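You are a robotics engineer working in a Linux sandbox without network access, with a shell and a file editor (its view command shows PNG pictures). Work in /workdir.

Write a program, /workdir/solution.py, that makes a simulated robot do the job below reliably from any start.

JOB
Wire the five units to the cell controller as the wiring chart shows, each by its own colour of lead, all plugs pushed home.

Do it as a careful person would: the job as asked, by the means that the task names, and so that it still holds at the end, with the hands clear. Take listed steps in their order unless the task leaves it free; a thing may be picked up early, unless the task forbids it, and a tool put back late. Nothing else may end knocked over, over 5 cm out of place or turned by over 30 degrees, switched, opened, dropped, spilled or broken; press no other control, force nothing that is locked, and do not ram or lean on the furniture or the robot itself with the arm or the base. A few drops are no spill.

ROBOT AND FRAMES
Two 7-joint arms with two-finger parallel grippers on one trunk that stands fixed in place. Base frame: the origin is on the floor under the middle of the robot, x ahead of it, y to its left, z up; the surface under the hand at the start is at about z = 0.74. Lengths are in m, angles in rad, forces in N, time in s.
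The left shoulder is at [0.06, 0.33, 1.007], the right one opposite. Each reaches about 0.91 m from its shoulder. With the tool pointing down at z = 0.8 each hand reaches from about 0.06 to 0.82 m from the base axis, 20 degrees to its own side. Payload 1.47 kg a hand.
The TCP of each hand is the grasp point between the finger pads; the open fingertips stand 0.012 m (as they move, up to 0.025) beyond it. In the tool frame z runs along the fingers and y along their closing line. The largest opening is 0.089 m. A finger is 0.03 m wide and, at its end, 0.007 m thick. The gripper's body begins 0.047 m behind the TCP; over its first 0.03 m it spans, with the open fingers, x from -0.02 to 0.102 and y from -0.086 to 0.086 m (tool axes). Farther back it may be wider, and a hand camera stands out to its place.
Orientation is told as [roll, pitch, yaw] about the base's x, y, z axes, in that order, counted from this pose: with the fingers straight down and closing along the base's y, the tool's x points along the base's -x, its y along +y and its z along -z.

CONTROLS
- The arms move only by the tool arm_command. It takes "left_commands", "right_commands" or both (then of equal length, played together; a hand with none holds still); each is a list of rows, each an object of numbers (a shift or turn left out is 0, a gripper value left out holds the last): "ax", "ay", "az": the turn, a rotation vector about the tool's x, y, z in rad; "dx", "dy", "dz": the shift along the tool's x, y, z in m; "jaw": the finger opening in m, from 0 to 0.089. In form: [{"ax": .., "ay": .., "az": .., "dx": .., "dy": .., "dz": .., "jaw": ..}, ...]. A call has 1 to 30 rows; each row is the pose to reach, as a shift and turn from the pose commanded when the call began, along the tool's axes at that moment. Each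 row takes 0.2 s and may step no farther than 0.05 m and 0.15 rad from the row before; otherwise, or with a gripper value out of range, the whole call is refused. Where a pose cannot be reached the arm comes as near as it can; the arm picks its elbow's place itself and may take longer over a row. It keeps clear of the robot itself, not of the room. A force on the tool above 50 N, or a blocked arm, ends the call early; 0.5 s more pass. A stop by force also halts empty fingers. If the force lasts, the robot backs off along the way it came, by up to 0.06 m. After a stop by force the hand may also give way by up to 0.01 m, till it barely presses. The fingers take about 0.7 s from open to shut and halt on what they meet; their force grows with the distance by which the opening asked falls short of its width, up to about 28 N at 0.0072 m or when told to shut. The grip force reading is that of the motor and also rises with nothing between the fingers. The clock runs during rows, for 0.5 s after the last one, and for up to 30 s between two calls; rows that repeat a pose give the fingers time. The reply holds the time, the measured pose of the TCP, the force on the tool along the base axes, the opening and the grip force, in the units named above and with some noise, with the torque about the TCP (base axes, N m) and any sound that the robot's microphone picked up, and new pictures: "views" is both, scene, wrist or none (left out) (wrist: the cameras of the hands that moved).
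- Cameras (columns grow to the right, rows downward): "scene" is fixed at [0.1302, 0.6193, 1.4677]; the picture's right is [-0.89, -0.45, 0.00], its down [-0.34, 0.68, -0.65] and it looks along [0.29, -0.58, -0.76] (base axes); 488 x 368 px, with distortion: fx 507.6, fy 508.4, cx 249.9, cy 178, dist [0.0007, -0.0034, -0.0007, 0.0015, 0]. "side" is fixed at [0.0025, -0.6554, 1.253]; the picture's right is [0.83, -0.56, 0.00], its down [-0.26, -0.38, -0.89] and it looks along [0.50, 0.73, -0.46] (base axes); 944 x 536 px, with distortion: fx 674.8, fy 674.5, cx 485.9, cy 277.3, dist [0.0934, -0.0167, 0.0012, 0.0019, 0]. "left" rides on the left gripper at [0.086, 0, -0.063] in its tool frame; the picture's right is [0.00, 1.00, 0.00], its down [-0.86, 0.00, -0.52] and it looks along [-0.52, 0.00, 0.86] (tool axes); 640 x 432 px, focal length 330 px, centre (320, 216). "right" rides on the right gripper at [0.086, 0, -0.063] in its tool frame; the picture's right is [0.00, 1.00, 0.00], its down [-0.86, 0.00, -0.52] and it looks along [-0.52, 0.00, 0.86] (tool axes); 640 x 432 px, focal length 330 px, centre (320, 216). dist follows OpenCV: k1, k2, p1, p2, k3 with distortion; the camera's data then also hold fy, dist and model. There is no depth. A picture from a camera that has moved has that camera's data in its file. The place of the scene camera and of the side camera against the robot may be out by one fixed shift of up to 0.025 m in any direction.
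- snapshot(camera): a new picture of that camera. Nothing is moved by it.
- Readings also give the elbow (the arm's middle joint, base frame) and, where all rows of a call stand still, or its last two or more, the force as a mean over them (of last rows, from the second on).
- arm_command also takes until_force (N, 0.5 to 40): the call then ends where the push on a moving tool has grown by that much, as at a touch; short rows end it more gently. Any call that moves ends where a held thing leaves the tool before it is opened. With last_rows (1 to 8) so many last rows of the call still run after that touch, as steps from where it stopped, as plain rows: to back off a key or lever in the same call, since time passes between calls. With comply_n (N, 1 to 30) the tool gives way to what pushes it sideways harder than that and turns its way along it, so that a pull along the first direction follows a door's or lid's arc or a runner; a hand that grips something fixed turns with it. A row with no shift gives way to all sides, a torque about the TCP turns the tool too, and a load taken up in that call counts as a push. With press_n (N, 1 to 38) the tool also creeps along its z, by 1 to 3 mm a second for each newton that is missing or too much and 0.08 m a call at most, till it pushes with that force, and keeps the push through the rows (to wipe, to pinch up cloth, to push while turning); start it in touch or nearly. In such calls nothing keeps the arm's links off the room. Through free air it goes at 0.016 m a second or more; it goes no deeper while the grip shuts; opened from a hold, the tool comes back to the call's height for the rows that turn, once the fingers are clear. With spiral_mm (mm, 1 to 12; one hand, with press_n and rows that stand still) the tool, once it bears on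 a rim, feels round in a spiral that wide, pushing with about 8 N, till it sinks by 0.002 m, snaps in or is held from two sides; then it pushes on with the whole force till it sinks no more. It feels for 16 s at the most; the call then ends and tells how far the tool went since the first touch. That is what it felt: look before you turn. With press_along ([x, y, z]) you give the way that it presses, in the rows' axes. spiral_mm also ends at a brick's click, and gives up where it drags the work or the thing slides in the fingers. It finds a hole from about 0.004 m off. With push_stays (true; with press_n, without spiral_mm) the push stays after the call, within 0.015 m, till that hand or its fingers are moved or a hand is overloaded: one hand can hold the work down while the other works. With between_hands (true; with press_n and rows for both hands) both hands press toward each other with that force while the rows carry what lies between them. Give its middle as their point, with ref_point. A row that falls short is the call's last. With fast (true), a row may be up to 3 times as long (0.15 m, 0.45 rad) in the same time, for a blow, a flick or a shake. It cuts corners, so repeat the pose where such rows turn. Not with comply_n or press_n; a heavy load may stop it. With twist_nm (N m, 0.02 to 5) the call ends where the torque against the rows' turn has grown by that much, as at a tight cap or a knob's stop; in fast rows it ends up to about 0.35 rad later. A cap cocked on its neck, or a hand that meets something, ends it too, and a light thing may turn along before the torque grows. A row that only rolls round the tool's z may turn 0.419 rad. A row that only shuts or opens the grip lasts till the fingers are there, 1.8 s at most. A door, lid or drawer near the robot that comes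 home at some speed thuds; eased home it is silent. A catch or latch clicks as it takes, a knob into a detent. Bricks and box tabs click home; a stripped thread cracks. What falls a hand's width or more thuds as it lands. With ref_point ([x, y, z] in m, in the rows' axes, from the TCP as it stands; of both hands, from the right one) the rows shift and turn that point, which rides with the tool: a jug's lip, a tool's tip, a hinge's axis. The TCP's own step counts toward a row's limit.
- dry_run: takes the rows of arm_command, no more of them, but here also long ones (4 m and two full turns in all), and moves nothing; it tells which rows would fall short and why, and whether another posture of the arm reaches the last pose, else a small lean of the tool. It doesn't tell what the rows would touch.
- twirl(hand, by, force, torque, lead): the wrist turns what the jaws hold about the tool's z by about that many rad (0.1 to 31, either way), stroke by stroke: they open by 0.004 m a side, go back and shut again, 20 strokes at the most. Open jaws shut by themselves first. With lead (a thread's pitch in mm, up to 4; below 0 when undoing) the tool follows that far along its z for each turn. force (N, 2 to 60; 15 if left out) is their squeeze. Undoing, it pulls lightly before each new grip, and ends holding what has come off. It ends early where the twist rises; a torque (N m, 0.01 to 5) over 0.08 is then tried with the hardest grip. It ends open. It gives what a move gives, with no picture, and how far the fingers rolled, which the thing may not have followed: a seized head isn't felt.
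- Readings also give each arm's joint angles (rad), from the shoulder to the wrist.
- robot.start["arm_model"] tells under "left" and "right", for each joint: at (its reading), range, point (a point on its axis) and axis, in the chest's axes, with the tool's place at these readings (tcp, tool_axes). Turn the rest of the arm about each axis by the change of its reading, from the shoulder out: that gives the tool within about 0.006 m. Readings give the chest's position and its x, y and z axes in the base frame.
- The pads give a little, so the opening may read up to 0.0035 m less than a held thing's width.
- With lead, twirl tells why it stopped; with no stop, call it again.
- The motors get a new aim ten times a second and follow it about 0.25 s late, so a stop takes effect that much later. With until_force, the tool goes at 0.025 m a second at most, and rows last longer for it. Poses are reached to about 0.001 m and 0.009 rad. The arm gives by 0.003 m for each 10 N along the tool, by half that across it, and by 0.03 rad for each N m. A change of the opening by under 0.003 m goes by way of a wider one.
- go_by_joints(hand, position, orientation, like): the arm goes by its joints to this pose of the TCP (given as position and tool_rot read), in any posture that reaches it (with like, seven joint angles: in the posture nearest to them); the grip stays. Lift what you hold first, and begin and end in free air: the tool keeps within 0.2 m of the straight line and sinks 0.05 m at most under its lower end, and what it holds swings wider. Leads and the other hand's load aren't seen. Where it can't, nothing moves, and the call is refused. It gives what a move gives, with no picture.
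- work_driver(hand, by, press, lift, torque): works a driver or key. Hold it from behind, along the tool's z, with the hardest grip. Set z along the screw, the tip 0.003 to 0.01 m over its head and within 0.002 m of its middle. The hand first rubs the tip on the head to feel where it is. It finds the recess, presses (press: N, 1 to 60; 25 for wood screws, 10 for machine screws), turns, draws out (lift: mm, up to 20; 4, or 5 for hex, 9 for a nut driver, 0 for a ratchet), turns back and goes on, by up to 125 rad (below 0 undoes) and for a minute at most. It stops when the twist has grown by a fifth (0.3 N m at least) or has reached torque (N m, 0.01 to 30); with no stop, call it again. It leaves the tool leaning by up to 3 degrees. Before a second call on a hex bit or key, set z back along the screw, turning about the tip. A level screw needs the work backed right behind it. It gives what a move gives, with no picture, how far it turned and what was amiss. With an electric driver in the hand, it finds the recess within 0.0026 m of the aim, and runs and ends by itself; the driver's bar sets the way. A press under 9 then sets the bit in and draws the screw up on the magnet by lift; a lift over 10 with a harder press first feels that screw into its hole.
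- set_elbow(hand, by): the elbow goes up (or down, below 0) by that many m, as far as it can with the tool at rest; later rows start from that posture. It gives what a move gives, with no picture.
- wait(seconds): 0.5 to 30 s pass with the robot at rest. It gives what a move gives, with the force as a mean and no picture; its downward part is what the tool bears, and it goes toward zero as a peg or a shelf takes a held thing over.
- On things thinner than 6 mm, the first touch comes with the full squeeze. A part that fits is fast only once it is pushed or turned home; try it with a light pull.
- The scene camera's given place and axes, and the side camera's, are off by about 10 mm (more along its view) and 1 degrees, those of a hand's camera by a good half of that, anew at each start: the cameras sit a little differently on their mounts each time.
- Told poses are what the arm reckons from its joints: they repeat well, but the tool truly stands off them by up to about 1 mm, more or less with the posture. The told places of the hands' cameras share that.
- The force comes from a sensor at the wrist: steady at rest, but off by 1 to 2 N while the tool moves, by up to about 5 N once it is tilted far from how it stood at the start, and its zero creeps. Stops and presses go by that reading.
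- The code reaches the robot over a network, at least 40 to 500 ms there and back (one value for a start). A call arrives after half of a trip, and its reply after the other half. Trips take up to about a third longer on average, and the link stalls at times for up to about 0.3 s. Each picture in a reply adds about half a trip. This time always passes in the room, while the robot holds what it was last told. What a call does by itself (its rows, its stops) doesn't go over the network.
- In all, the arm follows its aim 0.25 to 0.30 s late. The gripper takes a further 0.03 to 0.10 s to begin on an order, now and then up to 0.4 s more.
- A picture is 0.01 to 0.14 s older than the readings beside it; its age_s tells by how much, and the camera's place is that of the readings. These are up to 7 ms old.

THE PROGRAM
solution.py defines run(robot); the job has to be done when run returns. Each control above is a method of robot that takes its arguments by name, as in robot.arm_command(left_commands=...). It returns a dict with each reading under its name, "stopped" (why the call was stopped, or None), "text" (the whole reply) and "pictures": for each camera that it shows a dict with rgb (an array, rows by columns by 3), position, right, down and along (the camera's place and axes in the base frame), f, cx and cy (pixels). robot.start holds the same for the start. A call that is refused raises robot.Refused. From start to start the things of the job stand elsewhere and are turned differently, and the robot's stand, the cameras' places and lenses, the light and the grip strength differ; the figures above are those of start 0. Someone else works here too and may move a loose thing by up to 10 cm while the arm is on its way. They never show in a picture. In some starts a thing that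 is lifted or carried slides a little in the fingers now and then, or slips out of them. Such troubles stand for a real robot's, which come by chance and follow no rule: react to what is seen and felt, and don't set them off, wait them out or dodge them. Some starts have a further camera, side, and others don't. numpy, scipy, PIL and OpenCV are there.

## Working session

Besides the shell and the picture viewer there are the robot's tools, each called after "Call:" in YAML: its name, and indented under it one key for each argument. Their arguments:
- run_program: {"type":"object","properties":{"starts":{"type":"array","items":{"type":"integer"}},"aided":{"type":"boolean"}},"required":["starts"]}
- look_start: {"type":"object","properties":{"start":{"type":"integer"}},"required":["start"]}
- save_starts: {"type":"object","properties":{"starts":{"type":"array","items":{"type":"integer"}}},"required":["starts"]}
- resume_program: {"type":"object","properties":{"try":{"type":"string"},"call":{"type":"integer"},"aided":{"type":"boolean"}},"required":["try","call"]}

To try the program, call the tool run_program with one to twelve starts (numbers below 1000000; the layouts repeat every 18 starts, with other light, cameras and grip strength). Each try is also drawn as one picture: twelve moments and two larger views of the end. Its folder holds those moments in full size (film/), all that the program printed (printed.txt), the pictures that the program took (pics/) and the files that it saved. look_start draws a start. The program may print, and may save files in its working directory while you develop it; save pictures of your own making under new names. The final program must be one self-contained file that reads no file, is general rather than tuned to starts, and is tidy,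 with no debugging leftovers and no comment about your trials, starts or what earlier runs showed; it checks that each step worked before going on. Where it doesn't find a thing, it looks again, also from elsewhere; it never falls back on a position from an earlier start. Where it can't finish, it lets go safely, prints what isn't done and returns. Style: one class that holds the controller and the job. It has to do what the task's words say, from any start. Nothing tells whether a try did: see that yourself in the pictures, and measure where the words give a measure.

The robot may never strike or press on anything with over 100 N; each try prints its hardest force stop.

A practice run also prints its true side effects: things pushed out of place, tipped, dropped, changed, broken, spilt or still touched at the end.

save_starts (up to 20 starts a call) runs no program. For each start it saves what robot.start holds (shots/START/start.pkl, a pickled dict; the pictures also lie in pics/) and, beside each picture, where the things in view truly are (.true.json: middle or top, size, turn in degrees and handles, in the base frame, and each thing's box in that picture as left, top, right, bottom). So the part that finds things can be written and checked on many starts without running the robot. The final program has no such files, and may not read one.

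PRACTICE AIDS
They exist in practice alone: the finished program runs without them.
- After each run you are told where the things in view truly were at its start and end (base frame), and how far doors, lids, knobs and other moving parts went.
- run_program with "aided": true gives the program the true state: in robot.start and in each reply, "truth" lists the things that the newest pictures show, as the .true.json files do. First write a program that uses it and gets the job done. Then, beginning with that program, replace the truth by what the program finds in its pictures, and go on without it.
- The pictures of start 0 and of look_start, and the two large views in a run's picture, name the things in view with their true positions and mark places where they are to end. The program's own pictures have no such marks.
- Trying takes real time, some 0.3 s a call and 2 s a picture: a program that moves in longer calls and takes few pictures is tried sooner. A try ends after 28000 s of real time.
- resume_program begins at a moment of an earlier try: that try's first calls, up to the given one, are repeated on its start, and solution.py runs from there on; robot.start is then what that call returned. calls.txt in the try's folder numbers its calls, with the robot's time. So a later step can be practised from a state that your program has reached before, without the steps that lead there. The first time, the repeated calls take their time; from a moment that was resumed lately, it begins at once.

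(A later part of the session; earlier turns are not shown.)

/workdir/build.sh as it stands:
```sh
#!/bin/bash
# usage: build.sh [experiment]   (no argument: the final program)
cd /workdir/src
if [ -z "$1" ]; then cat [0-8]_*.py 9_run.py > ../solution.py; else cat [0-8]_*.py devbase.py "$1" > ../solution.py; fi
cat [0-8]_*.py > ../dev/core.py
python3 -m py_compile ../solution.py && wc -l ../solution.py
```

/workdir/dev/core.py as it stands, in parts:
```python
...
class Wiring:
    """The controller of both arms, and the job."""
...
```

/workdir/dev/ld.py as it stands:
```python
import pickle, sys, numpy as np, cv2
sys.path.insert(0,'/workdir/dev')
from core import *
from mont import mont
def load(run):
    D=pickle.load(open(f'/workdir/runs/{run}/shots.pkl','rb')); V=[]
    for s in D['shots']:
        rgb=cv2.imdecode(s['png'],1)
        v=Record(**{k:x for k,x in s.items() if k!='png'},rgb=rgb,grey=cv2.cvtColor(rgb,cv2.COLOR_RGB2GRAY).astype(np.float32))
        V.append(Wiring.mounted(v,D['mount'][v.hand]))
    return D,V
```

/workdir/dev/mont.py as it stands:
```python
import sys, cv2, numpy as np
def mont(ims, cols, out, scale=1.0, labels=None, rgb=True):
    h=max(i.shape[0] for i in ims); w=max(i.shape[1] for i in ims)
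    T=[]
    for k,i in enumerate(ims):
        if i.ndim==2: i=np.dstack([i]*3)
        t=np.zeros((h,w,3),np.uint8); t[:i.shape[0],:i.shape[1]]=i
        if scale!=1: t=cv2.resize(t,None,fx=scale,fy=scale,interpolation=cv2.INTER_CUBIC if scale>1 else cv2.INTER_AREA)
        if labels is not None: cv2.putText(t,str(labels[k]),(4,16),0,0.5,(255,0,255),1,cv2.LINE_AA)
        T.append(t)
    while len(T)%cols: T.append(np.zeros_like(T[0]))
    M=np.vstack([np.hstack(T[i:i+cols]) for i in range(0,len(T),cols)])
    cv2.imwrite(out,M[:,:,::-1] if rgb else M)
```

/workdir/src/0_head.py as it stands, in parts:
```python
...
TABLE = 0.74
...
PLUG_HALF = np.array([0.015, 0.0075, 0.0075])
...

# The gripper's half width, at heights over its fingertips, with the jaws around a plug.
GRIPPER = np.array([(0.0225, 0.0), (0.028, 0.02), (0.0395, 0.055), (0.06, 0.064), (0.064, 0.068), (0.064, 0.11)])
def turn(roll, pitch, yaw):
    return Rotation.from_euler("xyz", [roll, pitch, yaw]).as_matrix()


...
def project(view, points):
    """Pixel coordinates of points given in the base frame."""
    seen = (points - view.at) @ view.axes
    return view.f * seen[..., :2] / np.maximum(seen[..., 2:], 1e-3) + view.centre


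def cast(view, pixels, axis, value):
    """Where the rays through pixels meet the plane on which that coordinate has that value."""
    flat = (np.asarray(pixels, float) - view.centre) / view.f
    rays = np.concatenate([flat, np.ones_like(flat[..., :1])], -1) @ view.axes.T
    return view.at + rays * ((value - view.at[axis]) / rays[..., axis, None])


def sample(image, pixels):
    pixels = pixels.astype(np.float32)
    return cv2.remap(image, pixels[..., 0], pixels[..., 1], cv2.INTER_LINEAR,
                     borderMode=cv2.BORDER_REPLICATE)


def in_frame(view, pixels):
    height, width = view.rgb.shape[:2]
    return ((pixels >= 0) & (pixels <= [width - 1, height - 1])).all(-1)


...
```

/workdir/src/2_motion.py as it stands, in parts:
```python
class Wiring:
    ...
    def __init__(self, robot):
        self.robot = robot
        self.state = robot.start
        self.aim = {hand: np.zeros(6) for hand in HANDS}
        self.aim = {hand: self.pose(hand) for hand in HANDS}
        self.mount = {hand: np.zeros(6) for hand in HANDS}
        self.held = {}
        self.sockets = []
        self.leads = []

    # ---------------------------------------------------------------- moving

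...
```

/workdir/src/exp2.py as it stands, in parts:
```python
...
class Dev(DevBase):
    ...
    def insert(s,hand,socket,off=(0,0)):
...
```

View /workdir/tmp/c.png

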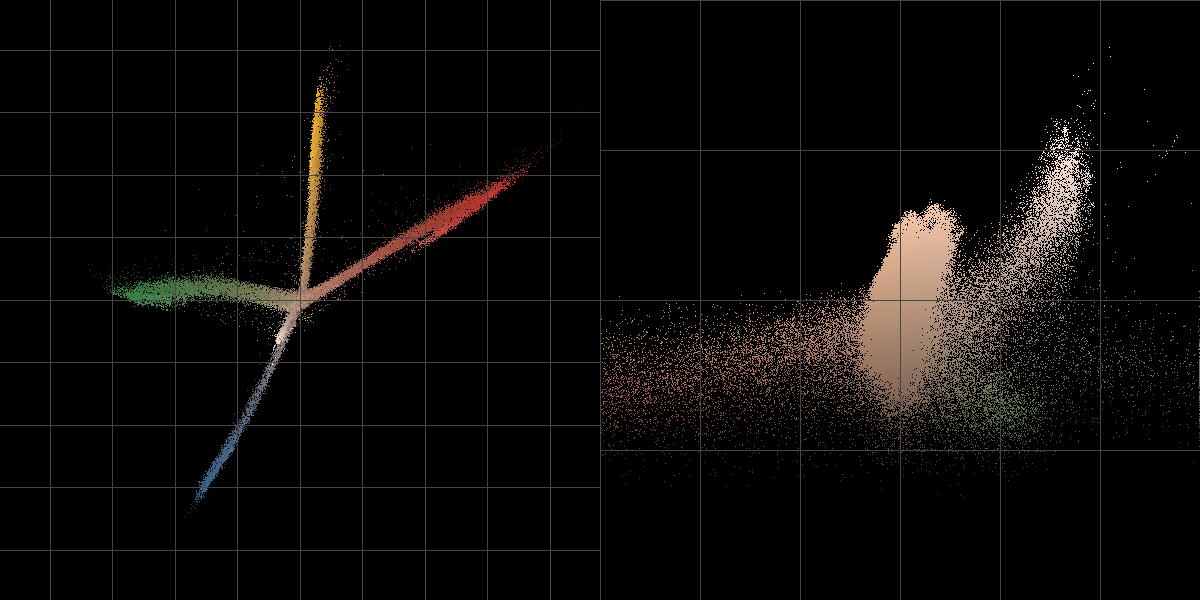

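```bash
cd /workdir/src
cat > 1_vision.py <<'EOF'
def chroma(rgb, reference):
    """The hue and depth of colours against a reference, as points in a plane, and their brightness."""
    shares = rgb / reference
    brightness = shares.mean(-1)
    plane = np.array([[0.707, 0.408], [-0.707, 0.408], [0, -0.816]], np.float32)
    return shares @ plane / (brightness[..., None] + 0.05), brightness


def grown(mask, radius):
    disc = cv2.getStructuringElement(cv2.MORPH_ELLIPSE, (2 * radius + 1,) * 2)
    return cv2.dilate(mask.astype(np.uint8), disc) > 0


def ring(x, radius):
    angles = np.arange(8) * np.pi / 4
    return np.c_[np.full(8, x), radius * np.cos(angles), radius * np.sin(angles)]


@functools.lru_cache(None)
def plug_solids(flat):
    """Corner points of a plug's body and sleeve, and of the room that its pin and cable take up."""
    corners = np.array([(x, y, z) for x in (-1, 1) for y in (-1, 1) for z in (-1, 1)])
    body = np.vstack([corners * (PLUG_HALF - 0.0012 * (1 - axis)) for axis in np.eye(3)])
    sleeve = np.vstack([ring(-0.015, 0.0045), ring(-0.0255, 0.003)])
    pin = corners * ([0.0075, 0.007, 0.005] if flat else [0.006, 0.004, 0.004]) + [0.0215, 0, 0]
    cable = np.vstack([ring(-0.024, 0.0045), ring(-0.045, 0.016)])
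    return body, sleeve, pin, cable


def outside(view, solid, pixels):
    """How many pixels these pixels lie outside the outline of a convex solid."""
    outline = project(view, solid)
    outline = outline[cv2.convexHull(outline.astype(np.float32), returnPoints=False)[:, 0]]
    edges = np.roll(outline, -1, 0) - outline
    normals = edges[:, ::-1] * [1, -1] / (np.linalg.norm(edges, axis=1, keepdims=True) + 1e-9)
    return (pixels @ normals.T - (outline * normals).sum(1)).max(1)


def placed_solids(flat, pose):
    """A plug's solids at [x, y, z, roll, pitch, heading]."""
    axes = turn(*pose[3:])
    return [pose[:3] + solid @ axes.T for solid in plug_solids(flat)]


def plug_patch(view, colour, flat, pose):
    """The pixels of a view that tell about a plug near that pose, and how much of its colour they hold."""
    body, sleeve, pin, cable = placed_solids(flat, pose)
    distance = (pose[:3] - view.at) @ view.axes[:, 2]
    if distance < 0.06 or not in_frame(view, project(view, pose[:3])):
        return None
    margin = 0.004 * view.f / distance + 1
    outline = project(view, np.vstack([body, sleeve]))
    low, high = (outline.min(0) - margin).astype(int), (outline.max(0) + margin).astype(int) + 1
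    pixels = np.mgrid[low[0]:high[0], low[1]:high[1]].reshape(2, -1).T
    pixels = pixels[in_frame(view, pixels)]
    from_body = outside(view, body, pixels)
    near = np.minimum(from_body, outside(view, sleeve, pixels)) < margin
    unsure = outside(view, cable, pixels) < 0
    if colour == "white":
        unsure |= outside(view, pin, pixels) < 1
    known = view.known[colour][pixels[:, 1], pixels[:, 0]]
    if known[from_body < 0].mean() < 0.3:
        return None
    pixels = pixels[near & known & ~(unsure & (from_body > -1))]
    return Record(view=view, pixels=pixels, cover=view.cover[colour][pixels[:, 1], pixels[:, 0]],
                  shown=known[from_body < 0].mean())


def fit_plug(views, colour, flat, guess, spread):
    """Fit a plug's outline to views. The spread tells how far each number of its pose may be off."""
    spread = np.array(spread, float)
    free = spread > 0
    steps = np.zeros(free.sum())

    def pose_at(steps):
        pose = np.array(guess, float)
        pose[free] += steps * spread[free]
        return pose

    def drawn(patch, solids):
        distance = np.minimum(*[outside(patch.view, solid, patch.pixels) for solid in solids[:2]])
        return np.clip(0.5 - distance / 2.5, 0, 1)

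    def misfit(steps):
        solids = placed_solids(flat, pose_at(steps))
        return np.concatenate([drawn(patch, solids) - patch.cover for patch in patches] + [steps])

    for _ in range(3):
        patches = list(filter(None, [plug_patch(view, colour, flat, pose_at(steps)) for view in views]))
        if not patches:
            return None
        for _ in range(4):
            errors = misfit(steps)
            slopes = np.array([(misfit(steps + nudge) - errors) / 0.02 for nudge in 0.02 * np.eye(len(steps))])
            steps = steps - np.linalg.solve(slopes @ slopes.T, slopes @ errors)
    pose = pose_at(steps)
    pairs = np.hstack([[drawn(patch, placed_solids(flat, pose)), patch.cover] for patch in patches])
    return Record(colour=colour, flat=flat, at=pose[:3], pitch=pose[4], heading=pose[5], pose=pose,
                  match=pairs.min(0).sum() / (pairs.max(0).sum() + 1e-9), views=len(patches),
                  shown=max(patch.shown for patch in patches))


@functools.lru_cache(None)
def plug_filters():
    """Filters that take the mean over a plug's body on the map of the table, with their headings."""
    x, y = np.mgrid[-10:11, -10:11] * CELL
    filters = []
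    for heading in np.arange(12) * np.pi / 12:
        along, across = x * np.cos(heading) + y * np.sin(heading), y * np.cos(heading) - x * np.sin(heading)
        inside = np.clip((0.0148 - np.abs(along)) / CELL, 0, 1) * np.clip((0.0073 - np.abs(across)) / CELL, 0, 1)
        filters.append((heading, (inside / inside.sum()).astype(np.float32)))
    return filters


EOF
python3 - <<'EOF'
s=open('0_head.py').read()
s=s.replace('''# The gripper's half width''','''# Each colour of lead as chroma() gives it against the table.
TONES = {"red": (0.56, 0.32), "yellow": (0.06, 0.60), "green": (-0.50, 0.03), "blue": (-0.27, -0.54),
         "white": (-0.062, -0.112)}
CELL = 0.002                    # the map of the table
LEVELS = (0.003, 0.009, 0.015, 0.021, 0.027, 0.033, 0.039)

# The gripper's half width''')
open('0_head.py','w').write(s)
EOF
cat > 5_table.py <<'EOF'
    # ---------------------------------------------------- the leads on the table

    def painted(self, view):
        """Mark in a view how much of each colour its pixels hold, and where that can be told."""
        image = cv2.GaussianBlur(view.rgb.astype(np.float32), (0, 0), 0.7)
        pixels = np.dstack(np.meshgrid(np.arange(image.shape[1]), np.arange(image.shape[0])))
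        ground, front = cast(view, pixels, 2, TABLE), cast(view, pixels, 0, self.face)
        ahead = ground[..., 0] - self.face
        strip = (ahead < -0.005) & (ahead > -0.25) & (np.abs(ground[..., 1] - self.middle) < 0.58)
        boxes = (ahead > -0.002) & (np.abs(front[..., 1] - self.middle) < 0.36)
        lit = strip & (view.grey > 0.5 * np.percentile(view.grey, 80))
        tone, brightness = chroma(image, np.median(image[lit] if lit.any() else image.reshape(-1, 3), 0))
        plain = (lit & (np.linalg.norm(tone, axis=2) < 0.07)).astype(np.float32)[..., None]
        weighted = cv2.blur(cv2.blur(np.dstack([tone * plain, plain]), (61, 61)), (61, 61))
        tone -= weighted[..., :2] / (weighted[..., 2:] + 0.02)
        depth = np.linalg.norm(tone, axis=2)
        fingers = grown(~grown((brightness > 0.42) | (depth > 0.3), 2), 4)
        view.cover = {}
        for colour, full in TONES.items():
            share = tone @ np.array(full, np.float32) / np.dot(full, full)
            pure = share * np.linalg.norm(full) > (0.75 if colour == "white" else 0.9) * depth
            view.cover[colour] = np.clip((share - 0.15) / 0.7, 0, 1) * pure * ~fingers
        view.cover["blue"] *= depth > 0.22
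        view.cover["white"] *= ~boxes & ~grown(depth > 0.28, 2)
        view.bare = (depth < 0.06) & ~fingers
        view.known = {}
        for colour in TONES:
            others = np.any([view.cover[other] > 0.5 for other in TONES if other != colour], 0)
            hidden = fingers | (grown(others, 1) & (view.cover[colour] < 0.5))
            view.known[colour] = ~(hidden | boxes if colour == "white" else hidden)
        return view

    def grid(self, height):
        """The points of the map of the table, at a height over it."""
        x, y = np.mgrid[-0.3:0:CELL, -0.66:0.66:CELL]
        return np.dstack([self.face + x, self.middle + y, np.full_like(x, TABLE + height)])

    def slice_at(self, views, height):
        """For each colour, how surely all views show it at each point of the map at that height."""
        points = self.grid(height)
        covers = {colour: [] for colour in TONES}
        for view in views:
            pixels = project(view, points)
            framed = in_frame(view, pixels)
            for colour in TONES:
                cover = sample(np.where(view.known[colour], view.cover[colour], np.nan).astype(np.float32), pixels)
                covers[colour].append(np.where(framed, cover, np.nan))
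        result = {}
        for colour, stack in covers.items():
            count = np.isfinite(stack).sum(0)
            mean = np.nansum(stack, 0) / np.maximum(count, 1)
            least = np.nan_to_num(stack, nan=1.0).min(0)
            result[colour] = Record(mean=mean.astype(np.float32), least=least * (count > 1))
        return result

    def find_plugs(self, views, slices, colour, flat):
        """The plugs of a colour that lie loose on the table or on other leads."""
        hints = []
        for height in LEVELS[1:-1:2]:
            scores = np.array([cv2.filter2D(slices[height][colour].mean, -1, kernel, borderType=cv2.BORDER_CONSTANT)
                               for _, kernel in plug_filters()])
            best = scores.max(0)
            for i, j in np.argwhere((best == ndimage.maximum_filter(best, 13)) & (best > 0.62)):
                hints.append((best[i, j] - 4 * height, self.grid(height)[i, j],
                              plug_filters()[scores[:, i, j].argmax()][0]))
        plugs, tried = [], []
        for _, at, heading in sorted(hints, key=lambda hint: -hint[0]):
            if len(tried) > 6 or any(np.linalg.norm((at - other)[:2]) < 0.02 for other in tried):
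                continue
            tried.append(at)
            fits = [fit_plug(views, colour, flat, np.r_[at, 0, 0, way], [0.01, 0.01, 0.004, 0, 0.06, 0.3])
                    for way in (heading, heading - np.pi)]
            plug = max(filter(None, fits), key=lambda fit: fit.match, default=None)
            if plug and plug.match > 0.6 and plug.at[2] > TABLE + 0.003:
                plugs.append(plug)
        return sorted(plugs, key=lambda plug: -plug.match)

EOF
../build.sh exp2.py
cd ..; cat > dev/ev.py <<'EOF'
import sys,time; sys.path.insert(0,'/workdir/dev')
from ld import *
def job(D):
    w=Wiring.__new__(Wiring); P=np.array([a for a,f in D['sockets']])
    w.sockets=[Record(at=a,flat=f,filled=False,is_port=(abs(P[:,1]-a[1])<0.06).sum()>1) for a,f in D['sockets']]
    w.face,w.middle=np.median(P[:,0]),P[[0,-1],1].mean(); return w
def groups(V,tag):
    G=[];last=None
    for k,v in enumerate(V):
        if v.tag==tag:
            if last!=k-1 or len(G[-1])==6: G.append([])
            G[-1].append(v); last=k
    return G
def truth(views):
    T=[]
    for v in views:
        for t in v.truth or []:
            if 'plug' in t['name']:
                p=Record(colour=t['name'].split()[0],at=np.array(t['centre']),heading=np.radians(t['yaw']+90),tilt=t['tilt'])
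                if all(q.colour!=p.colour or np.linalg.norm(p.at-q.at)>0.01 for q in T): T.append(p)
    return T
def err(p,T):
    t=min([t for t in T if t.colour==p.colour],key=lambda t:np.linalg.norm(t.at-p.at),default=None)
    if t is None: return 'no truth',None
    e=turn(0,0,t.heading).T@(p.at-t.at)*1000
    return '%s m%.2f v%d (%.1f %.1f %.1f h%.0f p%.0f/%d)'%(p.colour[0],p.match,p.views,*e,np.degrees((p.heading-t.heading+np.pi)%(2*np.pi)-np.pi),np.degrees(p.pitch),t.tilt-90),t
if __name__=='__main__':
  for r in sys.argv[1:]:
    D,V=load(r); w=job(D)
    for G in groups(V,'look'):
        t0=time.time(); G=[w.painted(v) for v in G]; t1=time.time()
        S={h:w.slice_at(G,h) for h in LEVELS}; t2=time.time()
        P=[p for c in TONES for p in w.find_plugs(G,S,c,c=='blue')]; T=truth(G)
        E=[err(p,T) for p in P]
        print(r,G[0].n,'t %.1f %.1f %.1f'%(t1-t0,t2-t1,time.time()-t2),' '.join(e[0] for e in E),'MISSED',[(t.colour,t.at.tolist()) for t in T if t.at[2]<0.775 and not any(e[1] is t for e in E)])
EOF
python3 dev/ev.py 008_start4 008_start11 008_start15 009_start7
```

```text
719 ../solution.py
008_start4 22 t 0.7 0.8 3.3 r m0.91 v3 (-1.1 1.6 0.3 h1 p-1/0) r m0.89 v4 (-0.1 -0.2 1.2 h-0 p-1/0) y m0.92 v3 (-0.2 -0.4 0.9 h-0 p1/0) y m0.91 v4 (-0.6 0.5 0.3 h-0 p-1/0) g m0.91 v5 (-1.3 1.1 1.1 h-0 p1/0) g m0.89 v3 (-0.3 0.2 0.2 h-3 p4/0) b m0.89 v3 (-1.9 -0.9 1.5 h-0 p1/0) b m0.88 v4 (-2.5 0.0 0.4 h-0 p0/0) w m0.93 v5 (-0.5 0.9 2.9 h-179 p-2/0) w m0.91 v3 (-0.5 0.2 1.6 h-0 p1/0) w m0.82 v1 (381.8 -59.7 28.8 h-92 p-3/0) w m0.78 v1 (342.3 84.6 15.0 h125 p4/0) w m0.72 v1 (376.8 -70.7 32.0 h-99 p-1/0) w m0.69 v1 (374.1 -90.9 30.0 h-102 p-2/0) w m0.63 v1 (307.8 93.9 24.0 h-84 p0/0) MISSED []
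008_start11 22 t 0.6 0.7 9.2 r m0.89 v5 (-0.6 -1.3 -0.1 h-2 p2/0) r m0.87 v3 (-0.4 1.2 -0.6 h-0 p0/0) y m0.92 v3 (-1.0 -0.5 0.6 h1 p1/0) y m0.88 v4 (-0.9 1.2 0.6 h-1 p-1/0) g m0.87 v3 (-1.0 -0.1 0.5 h-0 p1/0) g m0.84 v5 (-0.4 0.5 0.6 h-1 p-0/0) b m0.89 v3 (-2.2 -0.3 0.9 h0 p-0/0) b m0.86 v5 (-1.3 0.2 0.8 h-1 p-1/0) w m0.77 v1 (308.3 279.6 26.8 h170 p4/0) w m0.72 v1 (287.7 285.9 43.1 h155 p9/0) w m0.71 v1 (290.9 276.7 36.1 h175 p8/0) w m0.68 v1 (222.7 284.5 43.3 h-17 p-7/0) w m0.65 v1 (272.1 285.2 47.8 h167 p12/0) w m0.65 v1 (256.2 285.2 45.4 h169 p10/0) w m0.65 v1 (239.0 284.4 45.3 h171 p8/0) MISSED [('white', [0.472, -0.162, 0.747])]
008_start15 22 t 0.6 0.7 5.6 r m0.91 v2 (0.7 -0.6 -0.5 h-1 p3/0) r m0.89 v5 (-2.2 1.0 0.5 h1 p1/0) y m0.92 v3 (-2.2 1.5 -0.1 h0 p1/0) y m0.91 v3 (0.5 -0.2 1.2 h-0 p-3/0) g m0.87 v5 (-2.3 1.1 0.6 h-0 p-0/0) g m0.86 v3 (1.0 0.1 -0.5 h-0 p4/0) b m0.89 v3 (-4.3 1.3 0.3 h0 p1/0) b m0.88 v3 (-0.4 -1.0 0.3 h-1 p-0/0) w m0.89 v3 (-2.2 1.1 1.2 h1 p0/0) w m0.89 v5 (1.8 0.6 2.2 h1 p-1/0) w m0.73 v1 (371.6 290.9 38.0 h149 p7/0) w m0.67 v1 (354.0 292.2 43.3 h173 p11/0) w m0.65 v1 (327.3 286.4 48.2 h-5 p-11/0) w m0.65 v1 (317.7 285.8 45.9 h174 p10/0) w m0.62 v1 (322.5 287.9 23.3 h-73 p3/0) MISSED []
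009_start7 22 t 0.5 0.7 3.7 r m0.89 v5 (0.2 -0.7 0.7 h0 p-1/0) r m0.88 v3 (-0.4 0.8 -0.6 h-1 p-0/0) y m0.94 v3 (-1.1 -0.1 0.3 h0 p1/0) y m0.91 v3 (-0.3 1.1 0.2 h0 p1/0) g m0.88 v3 (-0.4 -0.8 0.1 h-0 p3/0) g m0.87 v5 (-0.2 0.3 0.5 h-1 p0/0) b m0.91 v3 (-2.5 -0.7 0.7 h-1 p1/0) b m0.90 v3 (-1.6 1.2 0.2 h0 p1/0) w m0.95 v3 (-0.5 -0.3 1.3 h179 p-2/0) w m0.93 v5 (0.2 0.7 1.8 h180 p-0/0) w m0.93 v1 (9.4 217.0 6.9 h178 p4/0) w m0.85 v1 (160.9 190.7 49.5 h173 p5/0) w m0.83 v1 (298.2 -33.8 28.0 h-88 p-6/0) w m0.74 v1 (292.3 -49.1 33.3 h82 p3/0) w m0.73 v1 (189.9 204.0 13.4 h-132 p5/0) MISSED []
009_start7 68 t 0.6 0.7 3.1 r m0.90 v5 (0.1 -0.9 0.3 h0 p-1/0) r m0.89 v3 (-0.3 0.7 -0.4 h-1 p0/0) y m0.94 v3 (-1.1 -0.2 0.0 h-0 p1/0) y m0.91 v3 (-0.1 1.0 0.1 h0 p1/0) g m0.89 v3 (-0.3 -1.0 -0.4 h-0 p2/0) g m0.88 v5 (0.0 0.4 0.3 h-0 p-0/0) b m0.91 v3 (-2.5 -0.7 0.3 h-0 p0/0) b m0.90 v3 (-1.3 1.1 0.0 h0 p1/0) w m0.91 v1 (-266.9 368.1 -29.2 h-87 p3/-2) w m0.86 v1 (1.2 -2.3 -2.2 h0 p0/-1) w m0.86 v1 (-248.9 518.5 14.8 h-94 p5/-2) w m0.84 v1 (-33.4 666.5 -4.6 h6 p-6/-2) w m0.74 v1 (-20.6 669.1 -5.3 h-3 p-7/-2) w m0.74 v1 (-263.9 548.4 -21.8 h-39 p5/-2) MISSED []
009_start7 114 t 0.5 0.6 2.9 r m0.88 v5 (1.2 0.0 -0.2 h1 p4/-2) r m0.85 v3 (0.2 0.0 -1.2 h0 p4/-2) y m0.94 v3 (-1.2 -0.2 0.2 h0 p1/0) y m0.91 v3 (-0.3 1.0 0.0 h0 p1/0) g m0.89 v3 (-0.6 -0.9 0.1 h-0 p2/0) g m0.88 v5 (-0.2 1.5 0.6 h-0 p-1/0) b m0.91 v3 (-1.8 1.1 -0.2 h0 p2/0) b m0.91 v3 (-2.6 -0.8 0.6 h-0 p0/0) w m0.92 v1 (-267.4 366.7 -24.9 h-88 p4/-1) w m0.86 v1 (-249.5 521.3 12.0 h-94 p5/-1) w m0.84 v1 (0.8 -0.4 0.5 h-0 p0/-1) w m0.84 v1 (-254.3 535.8 -7.7 h-93 p5/-1) w m0.83 v1 (-276.6 -55.5 7.0 h-82 p-3/-1) w m0.83 v1 (-28.2 667.6 -5.0 h6 p-6/-1) w m0.74 v1 (-15.7 666.5 -3.0 h-3 p-6/-1) MISSED []
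009_start7 161 t 0.5 0.6 3.0 r m0.88 v5 (0.9 -0.0 -0.6 h1 p4/-2) r m0.85 v3 (-0.0 -0.2 -1.2 h0 p4/-2) y m0.94 v3 (-1.0 -0.2 0.5 h0 p1/0) y m0.90 v3 (-0.1 0.9 0.4 h0 p1/0) g m0.89 v4 (-0.0 -0.4 -0.0 h1 p4/-2) g m0.88 v5 (1.4 -0.5 -0.3 h-0 p4/-2) b m0.91 v3 (-2.5 -0.8 0.9 h-0 p0/0) b m0.90 v3 (-1.4 1.2 0.2 h0 p1/0) w m0.92 v1 (-267.3 366.5 -27.4 h-89 p3/-1) w m0.87 v1 (1.2 -1.7 -1.8 h-0 p-0/-1) w m0.86 v1 (-249.7 521.3 11.5 h-94 p5/-1) w m0.84 v1 (-254.2 534.5 -7.2 h-94 p5/-1) w m0.84 v1 (-31.6 670.7 -7.7 h7 p-6/-1) w m0.76 v1 (-21.8 667.5 -3.9 h-1 p-5/-1) MISSED []
```

```bash
cd /workdir/src
python3 - <<'EOF'
s=open('1_vision.py').read()
s=s.replace('''@functools.lru_cache(None)
def plug_filters():''','''def tail_shown(views, plug):
    """How clearly the views show a cable leaving the back of a plug."""
    angles = np.linspace(-0.6, 0.6, 25)
    arcs = [[(-0.02 - r * np.cos(a), r * np.sin(a), -0.002) for a in angles] for r in (0.012, 0.018, 0.024)]
    points = plug.at + np.array(arcs) @ turn(*plug.pose[3:]).T
    marks = []
    for view in views:
        pixels = project(view, points)
        if in_frame(view, pixels).all():
            marks.append(sample(view.cover[plug.colour], pixels).max(1).mean())
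    return np.mean(marks) if marks else 0.0


@functools.lru_cache(None)
def plug_filters():''')
open('1_vision.py','w').write(s)
s=open('5_table.py').read()
s=s.replace('''            plug = max(filter(None, fits), key=lambda fit: fit.match, default=None)''','''            plug = max(filter(None, fits), key=lambda fit: fit.match + 0.4 * tail_shown(views, fit), default=None)''')
s=s.replace('''        boxes = (ahead > -0.002) & (np.abs(front[..., 1] - self.middle) < 0.36)
''','''        grey = (ahead > -0.002) & (np.abs(front[..., 1] - self.middle) < 0.36) | ~self.on_table(ground, 0.002)
''').replace('''        view.cover["white"] *= ~boxes & ''','''        view.cover["white"] *= ~grey & ''').replace('''hidden | boxes if''','''hidden | grey if''')
s=s.replace('''    def grid(self, height):''','''    def on_table(self, points, margin):
        """Whether points lie over the table, that far from its edges."""
        x, y = points[..., 0], points[..., 1]
        return (x > self.edge + margin) & (y > self.ends[0] + margin) & (y < self.ends[1] - margin)

    def find_edges(self, views):
        """How far the bare table reaches toward the robot and to both sides."""
        points = self.grid(0)
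        bare = np.zeros(points.shape[:2], bool)
        for view in views:
            pixels = project(view, points)
            bare |= in_frame(view, pixels) & (sample(view.bare.astype(np.uint8), pixels) > 0)
        self.edge = points[bare.mean(1) > 0.3, 0, 0].min()
        across = points[0, bare.mean(0) > 0.25, 1]
        self.ends = across.min(), across.max()

    def grid(self, height):''')
s=s.replace("np.mgrid[-0.3:0:CELL, -0.66:0.66:CELL]","np.mgrid[-0.32:0:CELL, -0.68:0.68:CELL]")
open('5_table.py','w').write(s)
s=open('2_motion.py').read()
s=s.replace('''        self.leads = []
''','''        self.leads = []
        self.edge, self.ends = -np.inf, (-np.inf, np.inf)
''')
open('2_motion.py','w').write(s)
s=open('../dev/ev.py').read()
s=s.replace("; return w","; w.edge,w.ends=-np.inf,(-np.inf,np.inf); return w").replace("        t0=time.time(); G=","        if w.edge<0: w.find_edges([w.painted(v) for v in G]); print('edge',round(w.face-w.edge,3),np.round(np.array(w.ends)-w.middle,3))\n        t0=time.time(); G=")
s=s.replace("' '.join(e[0] for e in E)","' '.join(e[0] for e,p in zip(E,P) if p.colour=='white' or p.match<0.8 or e[1] is None or np.linalg.norm(p.at-e[1].at)>0.003+0.002*p.flat or abs(np.sin((p.heading-e[1].heading)/2))>0.04),len(P)")
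open('../dev/ev.py','w').write(s)
EOF
../build.sh exp2.py; cd ..; python3 dev/ev.py 008_start4 008_start11 008_start15 009_start7
cat > dev/om.py <<'EOF'
from ev import *
COL={'red':(255,0,0),'yellow':(255,220,0),'green':(0,200,0),'blue':(0,100,255),'white':(255,255,255)}
D,V=load(sys.argv[1]); w=job(D); G=groups(V,'look')[int(sys.argv[2])]
w.find_edges([w.painted(v) for v in G]); G=[w.painted(v) for v in G]
S={h:w.slice_at(G,h) for h in LEVELS}
ims=[np.clip(sum(S[h][c].least[...,None]*COL[c] for c in COL),0,255).astype(np.uint8)[::-1,::-1] for h in LEVELS]
top=np.max([(h+0.003)*np.any([S[h][c].least>0.4 for c in COL],0) for h in LEVELS],0)
ims.append(cv2.applyColorMap((top/0.045*255).astype(np.uint8),cv2.COLORMAP_TURBO)[::-1,::-1,::-1])
mont([i[:,100:580] for i in ims],2,'/workdir/tmp/a.png',1.6,list(LEVELS)+['top'])
EOF
python3 dev/om.py 009_start7 3
```

```text
749 ../solution.py
edge 0.268 [-0.62   0.674]
008_start4 22 t 0.6 0.8 3.1 w m0.91 v5 (-0.5 1.0 2.3 h1 p-1/0) w m0.91 v3 (-0.5 0.2 1.6 h-0 p1/0) 10 MISSED []
edge 0.27 [-0.618  0.678]
008_start11 22 t 0.6 0.8 2.6 w m0.94 v3 (-1.6 -0.0 3.3 h-0 p-3/0) w m0.90 v4 (0.9 1.1 1.6 h2 p1/0) 10 MISSED []
edge 0.268 [-0.618  0.674]
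008_start15 22 t 0.5 0.7 3.1 w m0.89 v3 (-2.2 1.1 1.2 h1 p0/0) w m0.89 v5 (1.8 0.6 2.2 h1 p-1/0) 10 MISSED []
edge 0.268 [-0.618  0.674]
009_start7 22 t 0.8 0.8 3.2 w m0.94 v3 (-0.7 -0.3 1.3 h-0 p0/0) w m0.93 v5 (0.1 0.7 1.8 h-0 p-0/0) 10 MISSED []
009_start7 68 t 0.7 0.8 2.9 w m0.87 v2 (-1.5 -0.6 0.4 h-2 p1/-2) w m0.86 v1 (1.2 -2.3 -2.2 h0 p0/-1) 10 MISSED []
009_start7 114 t 0.7 0.8 3.0 w m0.85 v3 (-1.5 -0.3 1.3 h-1 p1/-1) w m0.84 v1 (0.8 -0.4 0.5 h-0 p0/-1) 10 MISSED []
009_start7 161 t 0.7 0.9 2.8 w m0.88 v2 (-1.2 -0.5 0.5 h-0 p1/-1) w m0.87 v1 (1.2 -1.7 -1.8 h-0 p-0/-1) 10 MISSED []
```

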